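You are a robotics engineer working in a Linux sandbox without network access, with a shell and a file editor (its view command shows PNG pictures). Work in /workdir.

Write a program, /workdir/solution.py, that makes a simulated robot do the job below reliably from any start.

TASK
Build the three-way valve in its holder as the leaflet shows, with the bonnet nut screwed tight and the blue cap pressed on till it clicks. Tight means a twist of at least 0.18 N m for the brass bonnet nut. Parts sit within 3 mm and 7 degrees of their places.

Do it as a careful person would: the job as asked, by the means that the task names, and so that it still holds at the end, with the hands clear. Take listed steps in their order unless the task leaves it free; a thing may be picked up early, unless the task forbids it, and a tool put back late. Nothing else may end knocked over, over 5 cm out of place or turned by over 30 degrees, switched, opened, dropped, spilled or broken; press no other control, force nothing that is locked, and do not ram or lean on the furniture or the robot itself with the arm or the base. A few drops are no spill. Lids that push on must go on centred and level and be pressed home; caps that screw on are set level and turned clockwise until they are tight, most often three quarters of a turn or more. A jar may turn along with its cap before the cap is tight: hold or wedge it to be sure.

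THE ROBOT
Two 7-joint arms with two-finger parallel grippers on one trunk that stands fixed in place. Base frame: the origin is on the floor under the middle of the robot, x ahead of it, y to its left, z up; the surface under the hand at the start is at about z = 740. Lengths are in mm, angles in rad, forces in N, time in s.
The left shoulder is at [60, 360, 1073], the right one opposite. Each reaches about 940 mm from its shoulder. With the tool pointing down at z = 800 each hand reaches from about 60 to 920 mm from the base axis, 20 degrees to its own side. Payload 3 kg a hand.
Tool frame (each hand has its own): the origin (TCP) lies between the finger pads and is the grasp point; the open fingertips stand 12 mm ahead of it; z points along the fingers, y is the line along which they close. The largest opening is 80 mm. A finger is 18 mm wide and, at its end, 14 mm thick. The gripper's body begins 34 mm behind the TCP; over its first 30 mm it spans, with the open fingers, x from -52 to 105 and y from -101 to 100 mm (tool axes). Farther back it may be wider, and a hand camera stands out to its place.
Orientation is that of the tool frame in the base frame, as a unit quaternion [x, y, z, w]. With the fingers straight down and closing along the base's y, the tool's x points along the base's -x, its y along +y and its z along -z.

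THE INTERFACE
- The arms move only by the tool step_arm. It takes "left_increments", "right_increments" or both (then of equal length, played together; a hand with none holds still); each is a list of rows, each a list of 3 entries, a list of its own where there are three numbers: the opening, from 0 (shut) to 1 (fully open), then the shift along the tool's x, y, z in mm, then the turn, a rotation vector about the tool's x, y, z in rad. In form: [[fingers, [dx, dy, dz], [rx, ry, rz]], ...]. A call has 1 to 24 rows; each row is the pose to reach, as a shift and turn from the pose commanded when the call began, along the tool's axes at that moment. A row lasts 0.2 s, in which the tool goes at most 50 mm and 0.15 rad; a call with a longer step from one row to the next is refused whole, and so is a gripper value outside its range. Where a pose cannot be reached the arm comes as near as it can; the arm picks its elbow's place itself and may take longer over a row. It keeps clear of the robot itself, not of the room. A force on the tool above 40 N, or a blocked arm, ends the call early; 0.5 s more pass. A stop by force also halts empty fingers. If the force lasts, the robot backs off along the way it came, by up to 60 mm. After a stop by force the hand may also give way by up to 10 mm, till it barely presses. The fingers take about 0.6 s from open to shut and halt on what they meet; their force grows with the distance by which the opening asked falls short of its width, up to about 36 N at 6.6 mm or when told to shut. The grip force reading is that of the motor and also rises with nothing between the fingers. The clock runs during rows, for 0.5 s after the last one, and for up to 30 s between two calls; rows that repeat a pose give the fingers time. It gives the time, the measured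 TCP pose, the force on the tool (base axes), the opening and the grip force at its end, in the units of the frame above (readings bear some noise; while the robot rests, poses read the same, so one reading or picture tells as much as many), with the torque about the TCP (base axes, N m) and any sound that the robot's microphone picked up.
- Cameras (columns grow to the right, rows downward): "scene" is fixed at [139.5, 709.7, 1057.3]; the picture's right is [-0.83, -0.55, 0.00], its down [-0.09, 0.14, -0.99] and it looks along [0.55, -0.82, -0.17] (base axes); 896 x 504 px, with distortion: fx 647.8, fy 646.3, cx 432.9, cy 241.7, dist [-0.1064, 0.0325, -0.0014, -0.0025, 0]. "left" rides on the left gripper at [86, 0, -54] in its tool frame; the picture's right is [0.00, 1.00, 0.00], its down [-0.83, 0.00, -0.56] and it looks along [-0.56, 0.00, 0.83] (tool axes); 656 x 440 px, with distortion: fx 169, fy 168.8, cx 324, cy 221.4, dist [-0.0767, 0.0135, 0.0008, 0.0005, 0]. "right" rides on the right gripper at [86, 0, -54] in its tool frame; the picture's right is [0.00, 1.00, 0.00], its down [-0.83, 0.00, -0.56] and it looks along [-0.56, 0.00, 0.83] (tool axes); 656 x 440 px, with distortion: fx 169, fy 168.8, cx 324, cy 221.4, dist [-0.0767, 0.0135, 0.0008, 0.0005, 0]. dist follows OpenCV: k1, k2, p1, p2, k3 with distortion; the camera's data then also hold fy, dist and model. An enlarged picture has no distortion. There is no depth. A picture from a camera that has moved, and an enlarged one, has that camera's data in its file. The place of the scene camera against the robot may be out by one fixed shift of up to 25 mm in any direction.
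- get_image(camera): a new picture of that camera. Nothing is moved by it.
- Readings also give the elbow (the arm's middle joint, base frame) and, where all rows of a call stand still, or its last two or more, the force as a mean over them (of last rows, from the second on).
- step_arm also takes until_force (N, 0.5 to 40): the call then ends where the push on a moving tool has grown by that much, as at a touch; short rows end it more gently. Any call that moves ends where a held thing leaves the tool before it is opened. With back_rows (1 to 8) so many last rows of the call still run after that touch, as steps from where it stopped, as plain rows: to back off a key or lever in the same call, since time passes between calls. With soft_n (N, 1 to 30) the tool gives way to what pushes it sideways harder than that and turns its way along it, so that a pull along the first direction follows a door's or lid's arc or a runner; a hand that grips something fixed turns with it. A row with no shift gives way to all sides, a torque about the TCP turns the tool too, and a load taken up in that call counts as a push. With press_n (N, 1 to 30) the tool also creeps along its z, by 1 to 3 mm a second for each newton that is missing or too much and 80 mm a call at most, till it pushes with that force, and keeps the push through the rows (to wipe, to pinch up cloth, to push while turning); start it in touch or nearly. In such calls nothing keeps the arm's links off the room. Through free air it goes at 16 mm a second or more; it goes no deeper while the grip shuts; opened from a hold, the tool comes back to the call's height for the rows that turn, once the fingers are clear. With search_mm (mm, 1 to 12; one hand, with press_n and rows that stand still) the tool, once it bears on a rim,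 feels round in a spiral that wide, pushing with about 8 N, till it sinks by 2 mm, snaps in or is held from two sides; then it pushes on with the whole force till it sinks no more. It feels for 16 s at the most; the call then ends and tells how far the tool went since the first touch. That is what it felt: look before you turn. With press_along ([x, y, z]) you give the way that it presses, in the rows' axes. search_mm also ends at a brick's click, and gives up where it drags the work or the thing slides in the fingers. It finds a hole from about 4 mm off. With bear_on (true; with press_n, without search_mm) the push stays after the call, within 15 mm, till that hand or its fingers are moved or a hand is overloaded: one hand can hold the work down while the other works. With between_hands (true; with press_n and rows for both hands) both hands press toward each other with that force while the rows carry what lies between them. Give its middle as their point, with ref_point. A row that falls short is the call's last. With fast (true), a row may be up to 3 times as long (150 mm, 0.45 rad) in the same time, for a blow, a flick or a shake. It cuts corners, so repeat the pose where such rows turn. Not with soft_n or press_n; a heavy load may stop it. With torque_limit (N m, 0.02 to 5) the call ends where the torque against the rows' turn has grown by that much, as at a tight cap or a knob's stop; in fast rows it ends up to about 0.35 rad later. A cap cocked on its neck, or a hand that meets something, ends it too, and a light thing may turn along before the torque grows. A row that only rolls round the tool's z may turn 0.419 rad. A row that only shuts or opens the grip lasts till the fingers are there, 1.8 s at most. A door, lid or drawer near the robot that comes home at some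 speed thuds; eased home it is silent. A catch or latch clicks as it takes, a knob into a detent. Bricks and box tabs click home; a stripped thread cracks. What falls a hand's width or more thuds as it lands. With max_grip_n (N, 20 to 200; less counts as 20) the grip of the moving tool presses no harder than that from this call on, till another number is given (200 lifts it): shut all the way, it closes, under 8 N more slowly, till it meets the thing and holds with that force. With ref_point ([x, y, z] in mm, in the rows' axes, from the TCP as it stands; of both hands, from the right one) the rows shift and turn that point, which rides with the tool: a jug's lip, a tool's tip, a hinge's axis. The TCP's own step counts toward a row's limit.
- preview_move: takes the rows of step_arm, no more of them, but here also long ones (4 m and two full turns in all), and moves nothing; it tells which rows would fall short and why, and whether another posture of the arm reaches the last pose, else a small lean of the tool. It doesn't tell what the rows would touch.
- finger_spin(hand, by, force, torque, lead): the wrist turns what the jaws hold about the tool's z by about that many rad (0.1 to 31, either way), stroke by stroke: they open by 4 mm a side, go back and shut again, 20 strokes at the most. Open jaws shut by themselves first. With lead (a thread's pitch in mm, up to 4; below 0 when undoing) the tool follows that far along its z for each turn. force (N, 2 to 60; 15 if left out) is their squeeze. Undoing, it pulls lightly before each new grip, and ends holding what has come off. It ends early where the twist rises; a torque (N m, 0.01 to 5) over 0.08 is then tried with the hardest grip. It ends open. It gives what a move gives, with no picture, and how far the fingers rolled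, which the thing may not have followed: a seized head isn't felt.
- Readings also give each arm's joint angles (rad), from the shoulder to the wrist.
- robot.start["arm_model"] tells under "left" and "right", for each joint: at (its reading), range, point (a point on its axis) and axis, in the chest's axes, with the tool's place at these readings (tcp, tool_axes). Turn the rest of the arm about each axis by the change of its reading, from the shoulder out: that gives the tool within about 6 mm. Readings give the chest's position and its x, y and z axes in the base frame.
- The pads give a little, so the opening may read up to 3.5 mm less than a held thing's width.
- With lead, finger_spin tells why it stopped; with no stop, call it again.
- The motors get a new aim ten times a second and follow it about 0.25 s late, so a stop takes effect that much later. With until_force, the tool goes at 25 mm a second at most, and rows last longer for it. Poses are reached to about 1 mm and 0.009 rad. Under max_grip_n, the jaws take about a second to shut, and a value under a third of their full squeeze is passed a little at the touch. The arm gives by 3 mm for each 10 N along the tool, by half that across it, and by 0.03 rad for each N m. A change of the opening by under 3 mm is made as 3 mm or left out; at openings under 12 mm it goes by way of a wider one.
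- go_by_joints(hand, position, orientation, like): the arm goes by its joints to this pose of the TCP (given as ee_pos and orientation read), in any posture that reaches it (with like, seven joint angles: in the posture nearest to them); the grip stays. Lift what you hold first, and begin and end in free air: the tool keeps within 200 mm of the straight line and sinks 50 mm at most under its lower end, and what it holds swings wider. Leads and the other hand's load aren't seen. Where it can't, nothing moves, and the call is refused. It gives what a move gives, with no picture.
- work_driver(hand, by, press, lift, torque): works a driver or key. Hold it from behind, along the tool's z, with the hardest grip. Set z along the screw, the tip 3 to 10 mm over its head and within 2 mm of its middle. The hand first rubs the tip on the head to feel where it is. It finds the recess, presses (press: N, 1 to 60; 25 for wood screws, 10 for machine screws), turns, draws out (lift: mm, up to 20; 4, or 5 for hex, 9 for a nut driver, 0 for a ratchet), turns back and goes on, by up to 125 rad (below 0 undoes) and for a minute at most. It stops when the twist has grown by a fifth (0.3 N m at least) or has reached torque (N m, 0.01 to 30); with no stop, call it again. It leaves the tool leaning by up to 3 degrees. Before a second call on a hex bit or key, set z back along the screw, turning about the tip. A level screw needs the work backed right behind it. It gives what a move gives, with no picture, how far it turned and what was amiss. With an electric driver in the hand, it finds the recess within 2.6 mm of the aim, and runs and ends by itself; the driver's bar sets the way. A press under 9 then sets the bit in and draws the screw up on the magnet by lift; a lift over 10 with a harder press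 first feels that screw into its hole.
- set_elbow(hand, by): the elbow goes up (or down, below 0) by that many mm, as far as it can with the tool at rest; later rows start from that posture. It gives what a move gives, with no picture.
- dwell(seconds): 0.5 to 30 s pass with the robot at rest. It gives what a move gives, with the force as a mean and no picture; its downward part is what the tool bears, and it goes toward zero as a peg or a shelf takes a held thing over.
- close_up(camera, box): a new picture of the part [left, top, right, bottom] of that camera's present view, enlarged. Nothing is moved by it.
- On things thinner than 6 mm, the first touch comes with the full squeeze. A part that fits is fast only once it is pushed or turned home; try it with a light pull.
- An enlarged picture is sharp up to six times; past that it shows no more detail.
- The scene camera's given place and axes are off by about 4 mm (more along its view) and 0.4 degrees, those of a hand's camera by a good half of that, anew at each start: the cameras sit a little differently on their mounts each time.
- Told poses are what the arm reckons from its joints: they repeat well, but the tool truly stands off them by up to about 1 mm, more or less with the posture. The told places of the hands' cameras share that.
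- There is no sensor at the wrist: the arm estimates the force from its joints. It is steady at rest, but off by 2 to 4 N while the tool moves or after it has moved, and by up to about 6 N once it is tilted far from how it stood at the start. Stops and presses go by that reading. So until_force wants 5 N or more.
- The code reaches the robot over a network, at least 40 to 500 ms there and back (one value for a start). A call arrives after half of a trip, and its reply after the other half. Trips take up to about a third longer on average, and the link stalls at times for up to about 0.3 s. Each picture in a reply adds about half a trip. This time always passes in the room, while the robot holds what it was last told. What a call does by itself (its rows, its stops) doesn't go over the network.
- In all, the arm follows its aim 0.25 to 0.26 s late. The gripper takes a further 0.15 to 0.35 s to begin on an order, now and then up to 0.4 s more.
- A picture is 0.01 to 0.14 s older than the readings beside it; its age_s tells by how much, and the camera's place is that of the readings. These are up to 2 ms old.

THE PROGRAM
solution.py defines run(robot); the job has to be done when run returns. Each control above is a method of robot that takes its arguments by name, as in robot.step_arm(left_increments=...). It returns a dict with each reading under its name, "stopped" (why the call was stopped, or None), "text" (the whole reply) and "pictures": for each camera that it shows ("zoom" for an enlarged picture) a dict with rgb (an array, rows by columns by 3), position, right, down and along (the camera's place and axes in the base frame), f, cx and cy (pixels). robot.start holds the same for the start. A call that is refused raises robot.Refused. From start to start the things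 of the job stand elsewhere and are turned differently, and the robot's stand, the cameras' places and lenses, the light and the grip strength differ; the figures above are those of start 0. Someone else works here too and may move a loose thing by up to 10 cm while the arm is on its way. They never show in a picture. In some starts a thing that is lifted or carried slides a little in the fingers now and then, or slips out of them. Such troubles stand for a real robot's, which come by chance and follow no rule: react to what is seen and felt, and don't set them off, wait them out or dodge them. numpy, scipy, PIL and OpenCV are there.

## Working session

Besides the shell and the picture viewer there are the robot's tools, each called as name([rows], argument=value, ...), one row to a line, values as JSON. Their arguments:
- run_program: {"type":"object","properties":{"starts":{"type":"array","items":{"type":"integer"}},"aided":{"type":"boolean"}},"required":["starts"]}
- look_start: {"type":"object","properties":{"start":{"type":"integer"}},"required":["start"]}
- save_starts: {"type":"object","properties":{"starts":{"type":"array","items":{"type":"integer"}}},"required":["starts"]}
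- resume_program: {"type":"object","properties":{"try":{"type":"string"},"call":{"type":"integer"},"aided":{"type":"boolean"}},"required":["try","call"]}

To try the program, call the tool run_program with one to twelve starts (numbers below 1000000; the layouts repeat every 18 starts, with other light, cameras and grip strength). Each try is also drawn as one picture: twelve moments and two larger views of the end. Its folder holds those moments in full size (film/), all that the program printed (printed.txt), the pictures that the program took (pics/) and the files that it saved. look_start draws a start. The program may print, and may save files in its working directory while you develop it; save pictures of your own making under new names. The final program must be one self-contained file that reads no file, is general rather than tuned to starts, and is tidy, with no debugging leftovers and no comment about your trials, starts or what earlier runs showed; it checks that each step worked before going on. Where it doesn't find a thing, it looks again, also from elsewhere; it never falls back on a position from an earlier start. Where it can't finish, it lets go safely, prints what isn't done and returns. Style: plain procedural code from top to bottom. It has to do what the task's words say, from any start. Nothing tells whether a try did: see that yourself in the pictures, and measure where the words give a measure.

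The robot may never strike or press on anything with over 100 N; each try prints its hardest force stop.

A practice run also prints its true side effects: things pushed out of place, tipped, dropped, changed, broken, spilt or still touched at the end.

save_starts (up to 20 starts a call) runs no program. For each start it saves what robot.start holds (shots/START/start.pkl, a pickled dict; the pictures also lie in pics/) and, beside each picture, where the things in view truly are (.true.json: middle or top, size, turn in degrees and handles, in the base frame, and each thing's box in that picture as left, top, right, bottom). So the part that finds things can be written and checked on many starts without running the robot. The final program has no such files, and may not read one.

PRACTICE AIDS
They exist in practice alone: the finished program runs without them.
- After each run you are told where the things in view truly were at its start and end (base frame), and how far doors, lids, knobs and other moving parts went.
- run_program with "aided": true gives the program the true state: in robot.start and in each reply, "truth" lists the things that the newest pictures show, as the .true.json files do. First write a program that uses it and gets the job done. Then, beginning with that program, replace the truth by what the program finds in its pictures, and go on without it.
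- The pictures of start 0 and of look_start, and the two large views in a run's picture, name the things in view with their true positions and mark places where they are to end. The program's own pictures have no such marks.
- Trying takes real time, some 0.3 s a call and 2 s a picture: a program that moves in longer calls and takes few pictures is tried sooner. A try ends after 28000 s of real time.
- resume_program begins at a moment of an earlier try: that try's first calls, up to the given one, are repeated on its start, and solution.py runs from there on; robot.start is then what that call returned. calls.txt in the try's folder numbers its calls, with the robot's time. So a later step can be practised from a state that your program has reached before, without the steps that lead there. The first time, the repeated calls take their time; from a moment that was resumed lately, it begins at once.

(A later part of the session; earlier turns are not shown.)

run_program(starts=[14])

```text
start 14: the program ran to its end; ended at 269 s after 192 calls; force stops 0; side effects: none; picture: runs/014_start14/film.png
truly, at the start (base frame, mm): green-marked valve body middle [512.0, -55.0, 765.0], turned -46.0 degrees; steel valve stem middle [518.0, 38.0, 778.0], turned 96.0 degrees; white packing ring middle [752.0, -39.0, 744.0], turned 36.0 degrees; black steel gland middle [596.0, 102.0, 746.0], turned -114.0 degrees; yellow dust ring middle [860.0, -35.0, 744.0], turned -99.0 degrees; red wing handle middle [681.0, -182.0, 748.0], turned 15.0 degrees; brass bonnet nut middle [741.0, -120.0, 751.0], turned 152.0 degrees; blue stem cap middle [855.0, -130.0, 746.0], turned -176.0 degrees; plug stand middle [700.0, 250.0, 747.0], turned -90.0 degrees
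truly, at the end (base frame, mm): green-marked valve body middle [639.0, -30.0, 795.0], turned -90.0 degrees; steel valve stem middle [651.0, -30.0, 825.0], turned 90.0 degrees; white packing ring middle [752.0, -39.0, 744.0], turned 36.0 degrees; black steel gland middle [596.0, 102.0, 746.0], turned -114.0 degrees; yellow dust ring middle [860.0, -35.0, 744.0], turned -99.0 degrees; red wing handle middle [681.0, -182.0, 748.0], turned 15.0 degrees; brass bonnet nut middle [741.0, -120.0, 751.0], turned 152.0 degrees; blue stem cap middle [855.0, -130.0, 746.0], turned -176.0 degrees; plug stand middle [700.0, 250.0, 747.0], turned -90.0 degrees
cap [ 855.2 -129.1  740. ] yaw 0.0 lean 0.0 0.69
Mishap: no hand can get at the stem
survey stand [699.9 249.7 740.3] yaw 90.1 lean 0.0 0.69
survey nut [ 740.5 -120.7  740.3] yaw 31.8 lean 0.0 0.68
survey handle [ 681.5 -180.5  740.1] yaw 15.1 lean 0.0 0.55
survey gland [596.1 102.3 740.6] yaw 0.0 lean 0.0 0.7
survey dust [860.6 -33.3 740. ] yaw -0.0 lean 0.0 0.57
survey packing [752.  -38.2 740.1] yaw -0.0 lean 0.0 0.53
    stem [522. 598.] 0.35 [521.8 597.1 740. ] 0.18
    stem [1036.  602.] 0.29 [1036.  602.  740.] 0.0
    stem [ 904. -430.] 0.28 [ 911.  -423.6  740. ] 0.38
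    stem [898. -90.] 0.27 [895.4 -86.9 740. ] 0.37
    stem [ 896. -102.] 0.27 [ 896.4 -101.9  740. ] 0.39
    stem [ 894. -116.] 0.27 [ 890.6 -121.4  740. ] 0.28
survey stem [ 896.4 -101.9  740. ] yaw 29.6 lean 0.0 0.39
survey cap [ 855.4 -129.1  740. ] yaw 0.0 lean 0.0 0.65
Mishap: no hand can get at the stem
Not done: the stem could not be put in. Still to go in: stem, packing, gland, nut, dust, handle, cap.
............................................................................................................................................................................................................................................................................................................................................................................................................................................................................................................................................................................................................................................................................................................................................................................................................................................................................................................................................................................................................................................................................................................................................................................................................................................................................................................................................................................................................................................................................................................................................................
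```

```bash
cd /workdir; grep -v '^\.\.\.' runs/014_start14/printed.txt | tr -d "'" | cut -c1-190
```

```text
calib left [-0.6  0.6 -0.4] 0.95
calib right [-0.2  0.7  1.7] 0.97
  body [(-47, 0.69, 0.86), (43, 0.51, 0.59), (133, 0.57, 0.55), (-137, 0.52, 0.59)]
t54 body left direct tilt 0 yaw -76 table [521.1 -46.4 740.6] yaw -46.7 lean 0.0 0.69
  t64 l {until_force: 7} [521.4, -47.0, 783.1] F [0.5, 0.9, 0.4] w 49.6 []
  held body [-0.1  0.  42.8] same [ 0.4 -0.  42.8] 0.66 slid [ 0.4  0.  42.7] [-0.1 -0.1 -0.2] 0.69
  valve [650.2 -30.  739.6] yaw -90.2 lean 0.0 0.87
  t79 l {until_force: 9} [650.3, -30.8, 813.6] F [1.7, -0.7, 0.6] w 27.9 [stopped in row 14 (left hand): touch]
  lowered body short 1.4 off [ 0.8 -0.3]
  valve [650.  -30.  739.6] yaw -90.1 lean 0.0 0.74
  on valve body [0.4 0.8 0.9] yaw -0.3 lean 0.4 [0.74]
t98 stem right direct tilt 0 yaw 4 table [518.   38.9 740.7] yaw 95.8 lean 0.0 0.74
  bores {2: [-0.07999999821186066], 3: [-0.009999999776482582]}
  bores {2: [-0.07999999821186066], 3: [-0.009999999776482582], 0: [0.3499999940395355], 1: [0.05999999865889549]}
  bores {2: [-0.07999999821186066], 3: [-0.009999999776482582, -0.029999999329447746], 0: [0.3499999940395355, 0.05999999865889549], 1: [0.05999999865889549]}
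  bores {2: [-0.07999999821186066, 0.23999999463558197], 3: [-0.009999999776482582, -0.029999999329447746], 0: [0.3499999940395355, 0.05999999865889549], 1: [0.05999999865889549, 0.039999999
t131 stem right direct tilt 0 yaw 6 table [517.9  38.8 740.4] yaw -85.9 lean 0.0 0.67
  t136 r {until_force: 7} [518.5, 38.0, 807.8] F [1.1, 0.9, -1.1] w 28.6 []
  held stem [ 0.5  0.  67.9] same [ 0.8 -0.2 67.9] 0.76 slid [ 1.4 -0.2 66.9] [-0.1 -0.3 -0. ] 0.8
  valve [650.1 -29.1 739.2] yaw -90.1 lean 0.0 0.78
  built body [ 0.5  0.4 30. ] yaw 0.1 lean 0.4 0.7
  t153 r {until_force: 9} [652.0, -29.9, 854.6] F [0.3, -0.2, -0.2] w 6.2 [stopped in row 24 (right hand): touch]
  lowered stem short 1.4 off [0.6 1.2]
  valve [650.3 -29.1 739. ] yaw -90.1 lean 0.0 0.69
  on valve stem [-0.8 -0.2  2.2] yaw -0.2 lean 0.1 [0.75]
Mishap: the stem isnt in its place
t165 stem right direct tilt 0 yaw -0 table [658.3 -28.9 740. ] yaw -90.1 lean 0.1 0.38
  bores {2: [0.5099999904632568], 3: [-0.1599999964237213]}
  bores {2: [0.5099999904632568], 3: [-0.1599999964237213], 0: [0.09000000357627869], 1: [0.5099999904632568]}
  bores {2: [0.5099999904632568], 3: [-0.1599999964237213, -0.2800000011920929], 0: [0.09000000357627869, 0.6200000047683716], 1: [0.5099999904632568]}
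Mishap: no hand can get at the stem
survey stand [699.9 249.5 740.1] yaw 0.0 lean 0.0 0.63
survey nut [ 740.5 -120.7  740.4] yaw 31.7 lean 0.0 0.67
survey handle [ 681.5 -180.6  740.1] yaw 15.1 lean 0.0 0.54
survey gland [596.2 102.1 740.4] yaw 0.0 lean 0.0 0.69
survey dust [860.1 -34.5 740.2] yaw 0.0 lean 0.0 0.58
survey packing [751.9 -38.4 740.1] yaw -0.0 lean 0.0 0.52
    stem [520. 598.] 0.35 [513.8 596.6 740. ] 0.22
    stem [ 904. -430.] 0.3 [ 910.  -422.8  740. ] 0.36
    stem [1036.  600.] 0.3 [1036.  600.  740.] 0.0
    stem [898. -92.] 0.28 [895.2 -86.3 740. ] 0.38
    stem [ 896. -102.] 0.28 [ 896.2 -103.2  740. ] 0.36
    stem [1046.  298.] 0.27 [1046.  298.  740.] 0.0
survey stem [895.2 -86.3 740. ] yaw 18.0 lean 0.0 0.38
survey cap [ 855.3 -129.3  740. ] yaw 0.0 lean 0.0 0.65
Mishap: no hand can get at the stem
survey stand [700.  249.7 740.3] yaw -0.1 lean 0.0 0.7
survey nut [ 740.6 -120.7  740.4] yaw 31.8 lean 0.0 0.68
survey handle [ 681.3 -180.7  740.1] yaw 14.8 lean 0.0 0.58
survey gland [596.1 102.3 740.5] yaw 0.0 lean 0.0 0.71
survey dust [860.2 -34.4 740.2] yaw 0.0 lean 0.0 0.62
survey packing [751.9 -38.4 740.1] yaw -0.0 lean 0.0 0.53
    stem [522. 598.] 0.36 [521.7 596.4 740. ] 0.19
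    stem [1038.  602.] 0.3 [1038.  602.  740.] 0.0
    stem [898. -92.] 0.28 [895.5 -86.5 740. ] 0.38
    stem [ 904. -430.] 0.28 [ 911.4 -423.9  740. ] 0.34
    stem [ 896. -104.] 0.27 [894.3 -98.7 740. ] 0.34
    stem [902. -64.] 0.26 [901.6 -60.4 740. ] 0.32
survey stem [895.5 -86.5 740. ] yaw 30.6 lean 0.0 0.38
survey cap [ 855.4 -129.2  740. ] yaw -0.0 lean 0.0 0.64
Mishap: no hand can get at the stem
survey stand [700.2 249.6 740.3] yaw 90.1 lean 0.0 0.69
survey nut [ 740.6 -120.4  740.4] yaw 31.6 lean 0.0 0.61
survey handle [ 681.3 -180.6  740.1] yaw 15.4 lean 0.0 0.56
survey gland [596.3 102.2 740.6] yaw 0.0 lean 0.0 0.73
survey dust [860.2 -33.4 740.1] yaw -0.0 lean 0.0 0.58
survey packing [751.7 -38.2 740.1] yaw -0.0 lean 0.0 0.49
    stem [520. 598.] 0.36 [526.  596.9 740. ] 0.19
    stem [1040.  600.] 0.3 [1040.  600.  740.] 0.0
    stem [ 906. -430.] 0.29 [ 912.8 -427.5  740. ] 0.23
    stem [898. -90.] 0.28 [895.6 -86.3 740. ] 0.4
    stem [ 896. -104.] 0.27 [893.9 -98.5 739.9] 0.39
    stem [ 894. -114.] 0.27 [ 891.8 -112.6  740. ] 0.37
survey stem [895.6 -86.3 740. ] yaw 30.8 lean 0.0 0.4
survey cap [ 855.2 -129.1  740. ] yaw 0.0 lean 0.0 0.69
Mishap: no hand can get at the stem
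survey stand [699.9 249.7 740.3] yaw 90.1 lean 0.0 0.69
survey nut [ 740.5 -120.7  740.3] yaw 31.8 lean 0.0 0.68
survey handle [ 681.5 -180.5  740.1] yaw 15.1 lean 0.0 0.55
survey gland [596.1 102.3 740.6] yaw 0.0 lean 0.0 0.7
survey dust [860.6 -33.3 740. ] yaw -0.0 lean 0.0 0.57
survey packing [752.  -38.2 740.1] yaw -0.0 lean 0.0 0.53
    stem [522. 598.] 0.35 [521.8 597.1 740. ] 0.18
    stem [1036.  602.] 0.29 [1036.  602.  740.] 0.0
    stem [ 904. -430.] 0.28 [ 911.  -423.6  740. ] 0.38
    stem [898. -90.] 0.27 [895.4 -86.9 740. ] 0.37
    stem [ 896. -102.] 0.27 [ 896.4 -101.9  740. ] 0.39
    stem [ 894. -116.] 0.27 [ 890.6 -121.4  740. ] 0.28
survey stem [ 896.4 -101.9  740. ] yaw 29.6 lean 0.0 0.39
survey cap [ 855.4 -129.1  740. ] yaw 0.0 lean 0.0 0.65
Mishap: no hand can get at the stem
Not done: the stem could not be put in. Still to go in: stem, packing, gland, nut, dust, handle, cap.
```

```bash
cd /workdir; wc -l src/*.py dev/*.py; cat src/10_const.py src/20_fit.py src/25_models.py
```

```text
   67 src/10_const.py
  266 src/20_fit.py
   56 src/25_models.py
  110 src/30_find.py
  164 src/40_robot.py
  116 src/50_plan.py
  182 src/60_look.py
  300 src/70_task.py
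   33 dev/base.py
   29 dev/c1.py
   11 dev/data.py
   25 dev/debug.py
   47 dev/dims.py
   93 dev/e1.py
   22 dev/e2.py
   11 dev/e3.py
   14 dev/f1.py
   57 dev/f2.py
    8 dev/h1.py
   12 dev/h2.py
   55 dev/h3.py
   11 dev/k1.py
   13 dev/mont.py
   17 dev/o1.py
   15 dev/o2.py
   23 dev/s1.py
   14 dev/v.py
   42 dev/x1.py
   48 dev/xlib.py
 1861 total
"""Builds the three-way valve in its holder.

The hand cameras are calibrated on the fingers, and all things are located by fitting solid models to the
edges in the pictures. Each part is measured on the table, in the hand and in its place.
Lengths are in mm, angles in rad, forces in N; poses are 4 x 4 matrices.
"""
import cv2
import numpy as np
from scipy import ndimage
from scipy.spatial.transform import Rotation

TABLE = 740.0
EDGE_CONTRAST = 0.03
PORTS = (0, -np.pi / 2, np.pi)
ORDER = ("body", "stem", "packing", "gland", "nut", "dust", "handle", "cap")

# The map of the table: its cells' size and middles.
CELL = 2.0
MAP_X, MAP_Y = np.meshgrid(np.arange(200, 1100, CELL), np.arange(-650, 650, CELL), indexing="ij")

# For each thing: its turn of symmetry, its radius, the height of its most telling face, and the ranges of its
# colour against that of the table (log green/red, log green/blue, log brightness).
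LOOKS = {
    "holder": (2 * np.pi, 60, 15, [(-0.4, -0.1), (-0.3, 0.0), (-3, 3)]),
    "stand": (np.pi / 2, 28, 14, [(-0.35, -0.17), (-0.16, 0.02), (0.05, 3)]),
    "body": (2 * np.pi, 26, 20, [(-0.7, -0.15), (0.12, 0.65), (-3, 3)]),
    "stem": (np.pi / 2, 9, 22, [(-0.35, -0.12), (-0.2, 0.02), (-0.3, 3)]),
    "packing": (0, 10, 7, [(-0.35, -0.17), (-0.16, 0.02), (-0.1, 3)]),
    "gland": (0, 13, 10, [(-0.32, -0.12), (-0.3, -0.08), (-3, 0.05)]),
    "nut": (np.pi / 3, 18, 18, [(-0.6, -0.18), (-0.15, 0.65), (-3, 3)]),
    "dust": (0, 12, 7, [(-0.7, -0.25), (0.6, 3), (-3, 3)]),
    "handle": (np.pi, 14, 9, [(-3, -0.65), (-0.3, 0.25), (-3, 3)]),
    "cap": (0, 9, 9, [(-0.15, 1), (-3, -0.4), (-3, 3)]),
}

HANDS = ("left", "right")
SIDE = {"left": 1, "right": -1}
DOWN = np.diag([-1.0, 1.0, -1.0])
REACH = 700.0

# The hand camera: its place and pitch in the tool frame, and the lens of its full picture.
CAMERA_PLACE, CAMERA_PITCH = (85.3, 0, -55), np.radians(34.25)
LENS_F, LENS_CENTRE, LENS_BEND, PICTURE = 169.0, np.array([324, 221.4]), (-0.0767, 0.0135), np.array([656, 440])
SURVEY_BOXES = ([130, 0, 330, 135], [318, 0, 518, 135], [130, 130, 330, 265], [318, 130, 518, 265])

# Edges of a fingertip in the tool frame, with y counted outward from the pad's face.
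FINGER_LINES = np.array([[[7.24, 1.5, 10.37], [7.39, 8.0, 10.42]], [[8.68, 9.43, -5.2], [8.56, 9.48, 9.01]],
                         [[8.63, 14.37, -4.51], [8.55, 14.34, 8.02]], [[-8.62, 0.79, -5.91], [-8.67, 7.29, -6.06]],
                         [[8.0, 8.04, -6.22], [-8.0, 8.03, -6.25]]])

# For each part: the height of the grasp point over its foot, its width there, and the turns of the hand against
# the part that give a good grip (None for any).
GRIPS = {
    "body": (43.0, 28.0, np.radians(np.arange(30, 360, 60))),
    "stem": (67.5, 7.0, np.radians(np.arange(0, 360, 90))),
    "packing": (13.2, 19.2, None),
    "gland": (16.5, 26.0, None),
    "nut": (21.0, 34.0, np.radians(np.arange(30, 360, 60))),
    "dust": (13.2, 24.0, None),
    "handle": (13.2, 21.2, np.radians([0, 15, -15, 180, 195, 165])),
    "cap": (13.2, 18.0, None),
}

# The height of each part's foot over the holder's when it is in its place, and the part's own height.
SEATS = {"body": 30, "stem": 46.4, "packing": 70, "gland": 78, "nut": 72, "dust": 94.3, "handle": 102.3, "cap": 115}
HEIGHTS = {"body": 51, "stem": 76, "packing": 8, "gland": 12, "nut": 22, "dust": 8, "handle": 16, "cap": 12}
NUT_TWIST = 0.4
# ---------------------------------------------------------------- poses

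def unit(v):
    return v / np.linalg.norm(v, axis=-1, keepdims=True)


def turn(vector):
    return Rotation.from_rotvec(np.asarray(vector, float)).as_matrix()


def pose_of(position=(0, 0, 0), axes=None):
    pose = np.eye(4)
    pose[:3, 3] = position
    if axes is not None:
        pose[:3, :3] = axes
    return pose


def upright(x, y, z, yaw=0.0):
    return pose_of((x, y, z), turn([0, 0, yaw]))


def shifted(pose, shift):
    """The pose moved along the axes of the frame that it is given in."""
    return pose_of(shift) @ pose


def carry(pose, points):
    return np.asarray(points, float) @ pose[:3, :3].T + pose[:3, 3]


def wrap(angle, period=2 * np.pi):
    return (angle + period / 2) % period - period / 2


def yaw_of(pose):
    return np.arctan2(pose[1, 0] - pose[0, 1], pose[0, 0] + pose[1, 1])


def lean_of(pose):
    return np.arccos(np.clip(pose[2, 2], -1, 1))


# ---------------------------------------------------------------- solid models

def solid(profile, sides=None, pose=None, hole=False):
    """Round about z, with (radius, z) as its profile; or a prism whose sides stand out by the profile."""
    return {"profile": np.array(profile, float), "sides": sides, "hole": hole,
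            "pose": np.eye(4) if pose is None else pose}


def polygon(distances, phase=0.0):
    angles = phase + 2 * np.pi * np.arange(len(distances)) / len(distances)
    return np.stack([np.cos(angles), np.sin(angles)], 1), np.array(distances, float)


def block(x, y, z, chamfer=0.0):
    """A box over the given ranges, with its top edges chamfered."""
    profile = [(0, z[0]), (0, z[1] - chamfer)] + ([(-chamfer, z[1])] if chamfer else [])
    return solid(profile, polygon([x[1], y[1], -x[0], -y[0]]))


def placed(model, pose):
    return [dict(part, pose=pose @ part["pose"]) for part in model]


def inside(model, points, slack=0.15):
    flat = points.reshape(-1, 3).T.astype(np.float32)
    filled, hollow = np.zeros((2, flat.shape[1]), bool)
    for part in model:
        back = np.linalg.inv(part["pose"]).astype(np.float32)
        radii, heights = part["profile"].T
        give = -slack if part["hole"] else slack
        z = back[2, :3] @ flat + back[2, 3]
        level = np.flatnonzero((z > heights[0] + give) & (z < heights[-1] - give))
        across = back[:2, :3] @ flat[:, level] + back[:2, 3:]
        if part["sides"] is None:
            out = np.sqrt((across * across).sum(0))
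        else:
            out = (part["sides"][0] @ across - part["sides"][1][:, None]).max(0, initial=-99)
        (hollow if part["hole"] else filled)[level[out < np.interp(z[level], heights, radii) - give]] = True
    return (filled & ~hollow).reshape(points.shape[:-1])


def solid_edges(part, eye, spacing):
    """Points and directions along the rims, corners and contours of one solid, in its own frame."""
    lines, points, tangents = [], [], []
    profile = part["profile"]
    if part["sides"] is None:
        for radius, z in profile:
            angles = np.linspace(0, 2 * np.pi, max(8, int(2 * np.pi * radius / spacing)), endpoint=False)
            points.append(np.stack([radius * np.cos(angles), radius * np.sin(angles), 0 * angles + z], 1))
            tangents.append(np.stack([-np.sin(angles), np.cos(angles), 0 * angles], 1))
        for (r0, z0), (r1, z1) in zip(profile[:-1], profile[1:]):
            if z1 - z0 < 0.5 or part["hole"]:
                continue
            cosine = (r0 + (r1 - r0) / (z1 - z0) * (eye[2] - z0)) / max(np.hypot(eye[0], eye[1]), 1e-6)
            if abs(cosine) < 1:
                for angle in np.arctan2(eye[1], eye[0]) + np.array([-1, 1]) * np.arccos(cosine):
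                    c, s = np.cos(angle), np.sin(angle)
                    lines.append(([r0 * c, r0 * s, z0], [r1 * c, r1 * s, z1]))
    else:
        normals, distances = part["sides"]
        pairs = np.stack([normals, np.roll(normals, -1, 0)], 1)
        loops = []
        for grown, z in profile:
            offsets = np.stack([distances, np.roll(distances, -1)], 1) + grown
            corners = np.linalg.solve(pairs, offsets[..., None])[..., 0]
            loops.append(np.column_stack([corners, np.full(len(corners), z)]))
            lines += zip(loops[-1], np.roll(loops[-1], -1, 0))
        for lower, upper in zip(loops[:-1], loops[1:]):
            lines += zip(lower, upper)
    line_points, line_tangents = along_lines(lines, spacing)
    return np.vstack(points + [line_points]), np.vstack(tangents + [line_tangents])


def along_lines(lines, spacing):
    points, tangents = [np.zeros((0, 3))], [np.zeros((0, 3))]
    for start, end in np.array(lines, float):
        count = int(np.linalg.norm(end - start) / spacing)
        if count:
            points.append(start + np.outer((np.arange(count) + 0.5) / count, end - start))
            tangents.append(np.tile(unit(end - start), (count, 1)))
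    return np.vstack(points), np.vstack(tangents)


def hidden(model, points, eye):
    steps = np.cumsum(np.linspace(0.3, 2.7, 60))
    return inside(model, points[:, None] + steps[:, None] * unit(eye - points)[:, None]).any(1)


def visible_edges(model, pose, view, spacing):
    """The edges of a model that a view shows, in the model's frame."""
    back = np.linalg.inv(pose)
    eye = carry(back, view["pose"][:3, 3])
    points, tangents = [], []
    for part in model:
        p, t = solid_edges(part, carry(np.linalg.inv(part["pose"]), eye), spacing)
        points.append(carry(part["pose"], p))
        tangents.append(t @ part["pose"][:3, :3].T)
    points, tangents = np.vstack(points), np.vstack(tangents)
    shown = in_picture(view, project(view, carry(pose, points)), 3)
    points, tangents = points[shown], tangents[shown]
    shown = ~hidden(model, points, eye)
    for cover in view["covers"]:
        shown &= ~hidden(placed(cover, back), points, eye)
    return points[shown], tangents[shown]


# ---------------------------------------------------------------- pictures

def project(view, points):
    local = carry(np.linalg.inv(view["pose"]), points)
    return view["f"] * local[..., :2] / np.maximum(local[..., 2:], 1.0) + view["centre"]


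def in_picture(view, pixels, margin=0):
    return ((pixels > margin) & (pixels < np.array(view["image"].shape[1::-1]) - 1 - margin)).all(-1)


def sample(image, pixels):
    flat = pixels.reshape(-1, 2).astype(np.float32)
    grid = np.pad(flat, ((0, -len(flat) % 1024 + 1024), (0, 0))).reshape(-1, 1024, 2)
    values = cv2.remap(image, grid, None, cv2.INTER_LINEAR, borderMode=cv2.BORDER_REPLICATE)
    return values.reshape((-1,) + image.shape[2:])[:len(flat)].reshape(pixels.shape[:-1] + image.shape[2:])


def projected_edges(view, pose, points, tangents):
    """Pixels and picture normals of model edges."""
    pixels = project(view, carry(pose, points))
    along = unit(project(view, carry(pose, points + 0.05 * tangents)) - pixels + 1e-9)
    return pixels, np.stack([-along[..., 1], along[..., 0]], -1)


def nearest_edges(view, pixels, normals, reach):
    """How far along each normal the picture has an edge, and a weight that is 0 where it has none."""
    offsets = np.arange(-reach - 1.5, reach + 1.6, 0.5)
    along = np.stack([normals[:, 1], -normals[:, 0]], 1)
    line = pixels[:, None] + offsets[:, None] * normals[:, None]
    colours = sum(sample(view["image"], line + k * along[:, None]) for k in (-1.5, 0, 1.5)) / 3
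    change = np.linalg.norm(colours[:, 4:] - colours[:, :-4], axis=-1)
    level = colours[:, 2:-2].mean(-1)
    before, here, after = change[:, :-2], change[:, 1:-1], change[:, 2:]
    offsets = offsets[3:-3]
    contrast = here / (level[:, 1:-1] + 40)
    peak = (here >= before) & (here > after) & (contrast > EDGE_CONTRAST)
    strength = np.minimum(contrast / (4 * EDGE_CONTRAST), 1)
    best = (peak * np.sqrt(contrast) * np.exp(-(offsets / reach) ** 2)).argmax(1)
    pick = (np.arange(len(pixels)), best)
    fine = 0.25 * (before[pick] - after[pick]) / np.minimum(before[pick] - 2 * here[pick] + after[pick], -1e-6)
    return offsets[best] + fine * peak[pick], strength[pick] * peak[pick]


def fit_edges(views, edges, pose, spread, reaches, prior=None):
    """Moves a pose till the edges lie on those of the pictures.

    edges(view, pose) gives the model's points and directions; spread holds how far the shifts and turns
    (along the frame's axes) may leave the prior. Returns the pose and the share of edges that were found.
    """
    prior = pose if prior is None else prior
    stiffness = 1 / np.maximum(spread, 1e-6) ** 2
    for number, reach in enumerate(reaches):
        if number % 3 == 0:
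            shapes = [edges(view, pose) for view in views]
        slopes, gaps, weights = [np.zeros((0, 6))], [np.zeros(0)], [np.zeros(0)]
        for view, (points, tangents) in zip(views, shapes):
            if not len(points):
                continue
            pixels, normals = projected_edges(view, pose, points, tangents)
            gap, weight = nearest_edges(view, pixels, normals, reach)
            spots = carry(pose, points)
            slope = np.stack([((project(view, spots + 0.01 * axis) - pixels) * normals).sum(1) / 0.01
                              for axis in np.eye(3)], 1)
            slopes.append(np.hstack([slope, np.cross(spots - pose[:3, 3], slope)]))
            gaps.append(gap)
            weights.append(weight)
        slope, gap, weight = np.vstack(slopes), np.concatenate(gaps), np.concatenate(weights)
        if len(gap) < 10:
            return pose, 0.0
        off = np.r_[pose[:3, 3] - prior[:3, 3], Rotation.from_matrix(pose[:3, :3] @ prior[:3, :3].T).as_rotvec()]
        step = np.zeros(6)
        for width in (0.6 * reach, 0.4 * reach, 0.25 * reach):
            trust = 0.1 * weight / (1 + ((gap - slope @ step) / max(width, 0.5)) ** 2) ** 2
            step = np.linalg.solve(slope.T @ (trust[:, None] * slope) + np.diag(stiffness),
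                                   slope.T @ (trust * gap) - stiffness * off)
        pose = pose_of(pose[:3, 3] + step[:3], turn(step[3:]) @ pose[:3, :3])
    return pose, float(np.mean((weight > 0) & (np.abs(gap - slope @ step) < 1.0)))


def edge_field(view, blur):
    """The direction of the picture's edges as a doubled angle, spread over so many pixels."""
    blur = max(1, int(round(blur)))
    if blur not in view["fields"]:
        image = view["image"]
        gx, gy = (cv2.Sobel(image, cv2.CV_32F, dx, 1 - dx) / 4 for dx in (1, 0))
        xx, yy, xy = (gx * gx).sum(2), (gy * gy).sum(2), (gx * gy).sum(2)
        floor = (3 * EDGE_CONTRAST * (image.mean(2) + 40)) ** 2
        field = np.dstack([xx - yy, 2 * xy]) / (xx + yy + floor)[..., None]
        view["fields"][blur] = cv2.GaussianBlur(field, (0, 0), blur) * np.hypot(blur, 1.5) / 1.5
    return view["fields"][blur]


def scan_edges(views, edges, pose, shifts, tolerance):
    """How well the edges match the pictures, from 0 to about 1, at each of these shifts of a pose."""
    total, count = np.zeros(len(shifts)), 0
    for view in views:
        points, tangents = edges(view, pose)
        if len(points) < 8:
            continue
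        _, normals = projected_edges(view, pose, points, tangents)
        doubled = np.stack([normals[:, 0] ** 2 - normals[:, 1] ** 2, 2 * normals[:, 0] * normals[:, 1]], 1)
        pixels = project(view, carry(pose, points) + shifts[:, None])
        field = edge_field(view, tolerance * pixels_per_mm(view, pose[:3, 3]))
        match = np.minimum((sample(field, pixels) * doubled).sum(-1), 1.0) * in_picture(view, pixels)
        total += match.sum(1)
        count += len(points)
    return total / max(count, 1)


def pixels_per_mm(view, point):
    return view["f"] / max(carry(np.linalg.inv(view["pose"]), point)[2], 30.0)


def grid(step, x, y, z=0.0):
    ranges = [step * np.arange(-int(r / step), int(r / step) + 1) for r in (x, y, z)]
    return np.stack(np.meshgrid(*ranges), -1).reshape(-1, 3)
# ---------------------------------------------------------------- the things

def port_axis(azimuth, height):
    return upright(0, 0, height, azimuth) @ pose_of(axes=turn([0, np.pi / 2, 0]))


def ring(radius, bottom, top):
    return [solid([(radius, bottom + 0.3), (radius, top - 0.5), (radius - 0.5, top)]),
            solid([(5.3, 0), (5.3, top - 0.8), (6.1, top)], hole=True)]


def holder_model():
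    model = [block((-70, 70), (-52, 52), (0, 11.7)), block((-46, 46), (-42, 26), (11.7, 30))]
    for side in (-1, 1):
        for x, y in (((12.4, 32), (-32, -12.4)), ((14.1, 34), (12.4, 24))):
            model.append(block(sorted(side * np.array(x)), y, (30, 44.5), 2.4))
    return model


def body_model():
    model = [solid([(13.8, 0.5), (13.8, 28)]), solid([(0, 28), (0, 35.2), (-0.8, 36)], polygon([13.75] * 6)),
             solid([(12.5, 36), (12.5, 39.2)]), solid([(14, 39.2), (14, 48.6), (12.2, 50.5)]),
             solid([(9.9, 20), (9.9, 49.8), (10.6, 50.5)], hole=True)]
    for azimuth in PORTS:
        axis = port_axis(azimuth, 12)
        model += [solid([(10.6, 8), (10.6, 24.4)], pose=axis), solid([(11.8, 24.4), (11.8, 36), (9.9, 38)], pose=axis),
                  solid([(7.6, 25), (7.6, 38)], pose=axis, hole=True)]
    return model


def stem_model():
    return [solid([(9.6, 0.5), (9.6, 23), (9, 23.6)]), solid([(5, 23.6), (5, 53.6), (4.2, 54.5)]),
            solid([(0, 54.5), (0, 65.4), (-0.9, 66.3)], polygon([3.5] * 4)),
            solid([(2.3, 66.3), (2.3, 72), (2.8, 73), (2.8, 74.5), (1.7, 76)])]


def handle_model():
    model = [solid([(10.6, 0.3), (10.6, 10), (10.1, 10.5)]), solid([(0, 0), (0, 10.5)], polygon([3.7] * 4), hole=True)]
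    for side in (-1, 1):
        model += [block(sorted(side * np.array([9.5, 19])), (-2.5, 2.5), (1, 10.5)),
                  block(sorted(side * np.array([19, 28])), (-2.5, 2.5), (1, 15.5))]
    return model


MODELS = {
    "holder": holder_model(),
    "stand": [block((-26, 26), (-26, 26), (0, 14)), solid([(10.3, 2), (10.3, 14)], hole=True)],
    "body": body_model(),
    "stem": stem_model(),
    "packing": ring(9.6, 0, 8),
    "gland": ring(13, 4, 12) + [solid([(9.5, 0), (9.5, 4.3)])],
    "nut": [solid([(0, 0), (0, 20.3), (-1.7, 22)], polygon([17] * 6)), solid([(5.6, 18), (5.6, 22)], hole=True)],
    "dust": ring(12, 0, 8),
    "handle": handle_model(),
    "cap": [solid([(9, 0), (9, 9.7), (7.5, 12)])],
}
```

```bash
cd /workdir; cat src/30_find.py src/40_robot.py
```

```text
# ---------------------------------------------------------------- finding things

def tones(view):
    """The picture's colours against that of the table."""
    if "tones" not in view:
        logs = np.log(view["image"] + 6)
        both = np.dstack([logs[..., 1] - logs[..., 0], logs[..., 1] - logs[..., 2], logs.mean(2)])
        spots = both[::4, ::4].reshape(-1, 3)
        green = spots[(spots[:, 0] > 0.17) & (spots[:, 0] < 0.5) & (spots[:, 1] > 0.02) & (spots[:, 1] < 0.25)]
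        view["tones"] = both - (np.median(green, 0) if len(green) > 200 else np.array([0.29, 0.12, 4.6], np.float32))
    return view["tones"]


def coloured(view, ranges):
    low, high = np.array(ranges, float).T
    return cv2.inRange(tones(view), low, high).astype(np.float32) / 255


def on_map(views, ranges, height):
    """For each view, which cells of the map it shows at this height, and which of them have the colour."""
    cells = np.dstack([MAP_X, MAP_Y, np.full(MAP_X.shape, TABLE + height)])
    for view in views:
        pixels = project(view, cells)
        shown = in_picture(view, pixels)
        yield shown, shown * cv2.remap(coloured(view, ranges), pixels.astype(np.float32), None, cv2.INTER_LINEAR)


def bare_table(views):
    bare = np.zeros(MAP_X.shape, bool)
    for _, green in on_map(views, [(-0.11, 0.11), (-0.08, 0.08), (-1.2, 0.7)], 0):
        bare |= green > 0.5
    return ndimage.binary_opening(bare, np.ones((3, 3)))


def furniture_heights(bare):
    """The heights of large things such as the leaflet, which rise steeply from their near edge."""
    large = ndimage.binary_opening(~np.pad(bare, 80, "edge"), np.ones((11, 11)))
    labels, count = ndimage.label(large)
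    areas = np.bincount(labels.ravel()) * CELL ** 2
    large = (large & (areas[labels] > 35000))[80:-80, 80:-80] & (np.cumsum(bare, 0) > 20)
    depth = np.cumsum(large, 0) * CELL
    return large * np.minimum(10 + 2 * ndimage.maximum_filter1d(depth, 41, 1), 270)


def open_table(bare, furniture):
    """The cells where loose things can be."""
    closed = ndimage.minimum_filter(ndimage.maximum_filter(bare, 25), 25, mode="constant")
    return ndimage.minimum_filter(ndimage.binary_fill_holes(closed) & (furniture == 0), 9)


def colour_peaks(views, name, allowed, count):
    """The likeliest places of a thing by its colour and size."""
    _, radius, height, ranges = LOOKS[name]
    shown, hits = map(sum, zip(*on_map(views, ranges, height)))
    share = (hits / np.maximum(shown, 1)).astype(np.float32)
    blurred = [cv2.GaussianBlur(share, (0, 0), k * radius / CELL) for k in (0.6, 1.3)]
    score = (blurred[0] - blurred[1]) * allowed
    peaks = np.flatnonzero((score == ndimage.maximum_filter(score, int(2 * radius / CELL))) & (score > 0.04))
    peaks = peaks[np.argsort(-score.flat[peaks])][:count]
    return [(np.array([MAP_X.flat[k], MAP_Y.flat[k], TABLE]), score.flat[k]) for k in peaks]


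def model_edges(model, spacing):
    return lambda view, pose: visible_edges(model, pose, view, spacing)


def refine(views, model, pose, spread, reach, prior=None):
    """Fits a model from a pose that is within about reach (mm) of the truth."""
    scale = np.mean([pixels_per_mm(view, pose[:3, 3]) for view in views])
    reaches = np.maximum(np.array([1, 0.8, 0.6, 0.4, 0.3, 0.2]) * reach * scale, 2)
    return fit_edges(views, model_edges(model, max(0.6, 3 / scale)), pose, np.array(spread, float), reaches, prior)


def best_match(views, model, poses, shifts, tolerance):
    scores = np.array([scan_edges(views, model_edges(model, 2 * tolerance), pose, shifts, tolerance)
                       for pose in poses])
    which, shift = np.unravel_index(scores.argmax(), scores.shape)
    return shifted(poses[which], shifts[shift])


def showing(views, point, count=3):
    """The sharpest of the views that show a point."""
    views = [view for view in views if in_picture(view, project(view, point), 12)]
    return sorted(views, key=lambda view: -pixels_per_mm(view, point))[:count]


def match_standing(views, name, point):
    """The pose of a thing that stands on the table near a point, and how well it matches."""
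    period, radius = LOOKS[name][:2]
    views = showing(views, point + [0, 0, LOOKS[name][2]])
    if not views:
        return pose_of(point), 0.0
    yaws = np.arange(0, period + 1e-3, np.radians(10))
    tolerance = 0.6 + radius / 30
    span = 3 + 0.45 * radius if name != "holder" else 14
    pose = best_match(views, MODELS[name], [upright(*point, yaw) for yaw in yaws], grid(tolerance, span, span), tolerance)
    return refine(views, MODELS[name], pose, [9, 9, 0.6, 0, 0, 0.3 * bool(period)], 2 * tolerance)


def search(views, name, allowed):
    """The best match of a thing in these views, as a pose and its quality."""
    best = None, 0.0
    for point, colour in colour_peaks(views, name, allowed, 6):
        pose, share = match_standing(views, name, point)
        if DEBUG and share<.45: print('   ', name, point[:2], round(float(colour), 2), pose[:3, 3].round(1), round(share, 2))
        if share > best[1]:
            best = pose, share
        if share > 0.45:
            break
    return best
# ---------------------------------------------------------------- moving

class Trouble(Exception):
    """Something that keeps the job from going on."""


def tool_pose(position, yaw, tilt=0.0):
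    """The hand pointing down; at yaw 0 its camera is toward the robot, and a tilt above 0 lowers the camera."""
    return pose_of(position, turn([0, 0, yaw]) @ DOWN @ turn([0, -tilt, 0]))


def tool_yaw(pose):
    return np.arctan2(-pose[0, 1], pose[1, 1])


def shoulder(hand):
    return np.array([60.0, 360.0 * SIDE[hand], 1073.0])


def bearing(hand, pose):
    x, y, _ = carry(pose, [0, 0, -100]) - shoulder(hand)
    return np.arctan2(y, x)


def wrist_turn(hand, pose):
    """How far the last joint stands from the middle of its range."""
    return wrap(tool_yaw(pose) - bearing(hand, pose) + SIDE[hand] * np.pi / 4)


def stretch(hand, pose):
    """The distance from the shoulder to the wrist."""
    flange = carry(pose, [0, 0, -207]) - shoulder(hand)
    outward = unit(flange - (flange @ pose[:3, 2]) * pose[:3, 2])
    return np.linalg.norm(flange - 88 * outward)


def reachable(hand, pose):
    return 230 < stretch(hand, pose) < REACH and abs(wrist_turn(hand, pose)) < 2.55


def measured(rig, hand):
    reading = rig["reading"]
    return pose_of(reading[hand + "_ee_pos"], Rotation.from_quat(reading[hand + "_orientation"]).as_matrix())


def width(rig, hand):
    return rig["reading"][hand + "_width"]


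def play(rig, hand, poses, **options):
    """Leads a hand through the poses, a row for each. Returns why it was stopped, or None."""
    for first in range(0, len(poses), 24):
        back = np.linalg.inv(rig["aim"][hand])
        steps = [back @ pose for pose in poses[first:first + 24]]
        rows = [[rig["opening"][hand] / 80, step[:3, 3].tolist(),
                 Rotation.from_matrix(step[:3, :3]).as_rotvec().tolist()] for step in steps]
        reading = rig["reading"] = rig["robot"].step_arm(**{hand + "_increments": rows}, **options)
        rig["aim"][hand] = rig["aim"][hand] @ steps[-1]
        rig["heard"] += str(reading.get("heard", ""))
        if DEBUG: log_move(rig, hand, options)
        if reading["stopped"] or "press_n" in options or "out of reach" in reading["text"]:
            rig["aim"][hand] = shifted(measured(rig, hand), rig["offset"][hand])
            return reading["stopped"] or ("out of reach" if "out of reach" in reading["text"] else None)
    return None


def path(hand, start, end, step):
    """Poses along a straight line, turning the way round that the wrist allows."""
    swing = wrist_turn(hand, end) + bearing(hand, end) - wrist_turn(hand, start) - bearing(hand, start)
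    rest = Rotation.from_matrix(turn([0, 0, -swing]) @ end[:3, :3] @ start[:3, :3].T).as_rotvec()
    shift = end[:3, 3] - start[:3, 3]
    count = int(max(np.linalg.norm(shift) / step, (abs(swing) + np.linalg.norm(rest)) / 0.14)) + 1
    return [pose_of(start[:3, 3] + k * shift, turn([0, 0, k * swing]) @ turn(k * rest) @ start[:3, :3])
            for k in np.arange(1, count + 1) / count]


def move(rig, hand, *stations, step=35.0, settle=3):
    """Moves a hand through free air by way of these poses."""
    poses = [rig["aim"][hand]]
    for station in stations:
        poses += path(hand, poses[-1], station, step) if not np.allclose(station, poses[-1]) else []
    stopped = play(rig, hand, poses[1:] + poses[-1:] * settle)
    if stopped:
        raise Trouble(f"the {hand} arm was stopped on its way ({stopped})")


def feel(rig, hand, target, force, step=2.0):
    """Moves a hand slowly till it gets there or touches something. Tells whether it touched."""
    return play(rig, hand, path(hand, rig["aim"][hand], target, step), until_force=force) is not None


def at_height(pose, z):
    return shifted(pose, [0, 0, z - pose[2, 3]])


def set_opening(rig, hand, opening, **options):
    rig["opening"][hand] = float(opening)
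    play(rig, hand, [rig["aim"][hand]] * 3, **options)


# ---------------------------------------------------------------- looking

def camera_mount():
    c, s = np.cos(CAMERA_PITCH), np.sin(CAMERA_PITCH)
    return pose_of(CAMERA_PLACE, np.array([[0, 1, 0], [-c, 0, -s], [-s, 0, c]]).T)


def finger_model(opening):
    """The fingers in the tool frame, a little larger than they are."""
    return [block((-x, x), sorted(side * (opening / 2 + np.array(y))), z) for side in (-1, 1)
            for x, y, z in ((9.3, (-0.2, 15), (-8, 12.3)), (11, (3, 28), (-40, -8)))]


def picture(rig, hand, box):
    """An enlarged picture as a view. It also tells where the hand is more finely than the readings do."""
    shot = rig["robot"].close_up(camera=hand, box=[float(edge) for edge in box])["pictures"]["zoom"]
    axes = Rotation.from_matrix(np.stack([shot["right"], shot["down"], shot["along"]], 1)).as_matrix()
    tool = rig["aim"][hand] = pose_of(shot["position"], axes) @ np.linalg.inv(camera_mount())
    rig["offset"][hand] = (tool - measured(rig, hand))[:3, 3]
    view = {"pose": tool @ rig["mount"][hand], "f": shot["f"], "centre": np.array([shot["cx"], shot["cy"]]),
            "image": cv2.GaussianBlur(shot["rgb"].astype(np.float32), (0, 0), 0.7), "fields": {},
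            "tool": tool, "width": width(rig, hand), "covers": [placed(finger_model(width(rig, hand)), tool)]}
    if DEBUG: log_view(rig, hand, view, shot)
    return view


def look_at(rig, hand, point, radius):
    """A view that takes in a ball about a point."""
    local = carry(np.linalg.inv(rig["aim"][hand] @ rig["mount"][hand]), point)
    ball = local + radius * unit(grid(1, 1, 1, 1) + 1e-9)
    flat = ball[:, :2] / np.maximum(ball[:, 2:], 20)
    square = np.minimum((flat ** 2).sum(1, keepdims=True), 4)
    pixels = LENS_F * flat * (1 + LENS_BEND[0] * square + LENS_BEND[1] * square ** 2) + LENS_CENTRE
    size = PICTURE * np.clip((np.ptp(pixels, axis=0) / PICTURE).max(), 1 / 6, 0.6)
    corner = np.clip((pixels.min(0) + pixels.max(0) - size) / 2, 0, PICTURE - size)
    return picture(rig, hand, [*corner, *(corner + size)])


def finger_edges(view, pose):
    lines = np.concatenate([(FINGER_LINES + [0, view["width"] / 2, 0]) * [1, side, 1] for side in (-1, 1)])
    points, tangents = along_lines(lines, 0.6)
    shown = in_picture(view, project(view, carry(pose, points)), 3)
    return points[shown], tangents[shown]


def calibrate(rig, hand):
    """Finds how a hand's camera sits on its mount from the pictures of its fingers."""
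    views = []
    for opening, columns in ((8, [324]), (80, [235, 413])):
        set_opening(rig, hand, opening)
        set_opening(rig, hand, opening)
        views += [dict(picture(rig, hand, [u - 55, 252, u + 55, 326]), pose=camera_mount()) for u in columns]
    shifts = grid(0.8, 10, 6, 12)
    scores = scan_edges(views, finger_edges, np.eye(4), shifts, 0.5)
    fits = []
    for _ in range(4):
        best = shifts[scores.argmax()]
        scores[np.linalg.norm(shifts - best, axis=1) < 2.5] = -1
        fits.append(fit_edges(views, finger_edges, pose_of(best), np.array([9, 9, 9, 0.003, 0.003, 0.003]),
                              [8, 6, 4, 3, 2, 2]))
    fingers, share = max(fits, key=lambda fit: fit[1])
    if DEBUG: print('calib', hand, fingers[:3, 3].round(1), round(share, 2))
    rig["mount"][hand] = np.linalg.inv(fingers) @ camera_mount()
    return share > 0.6
```

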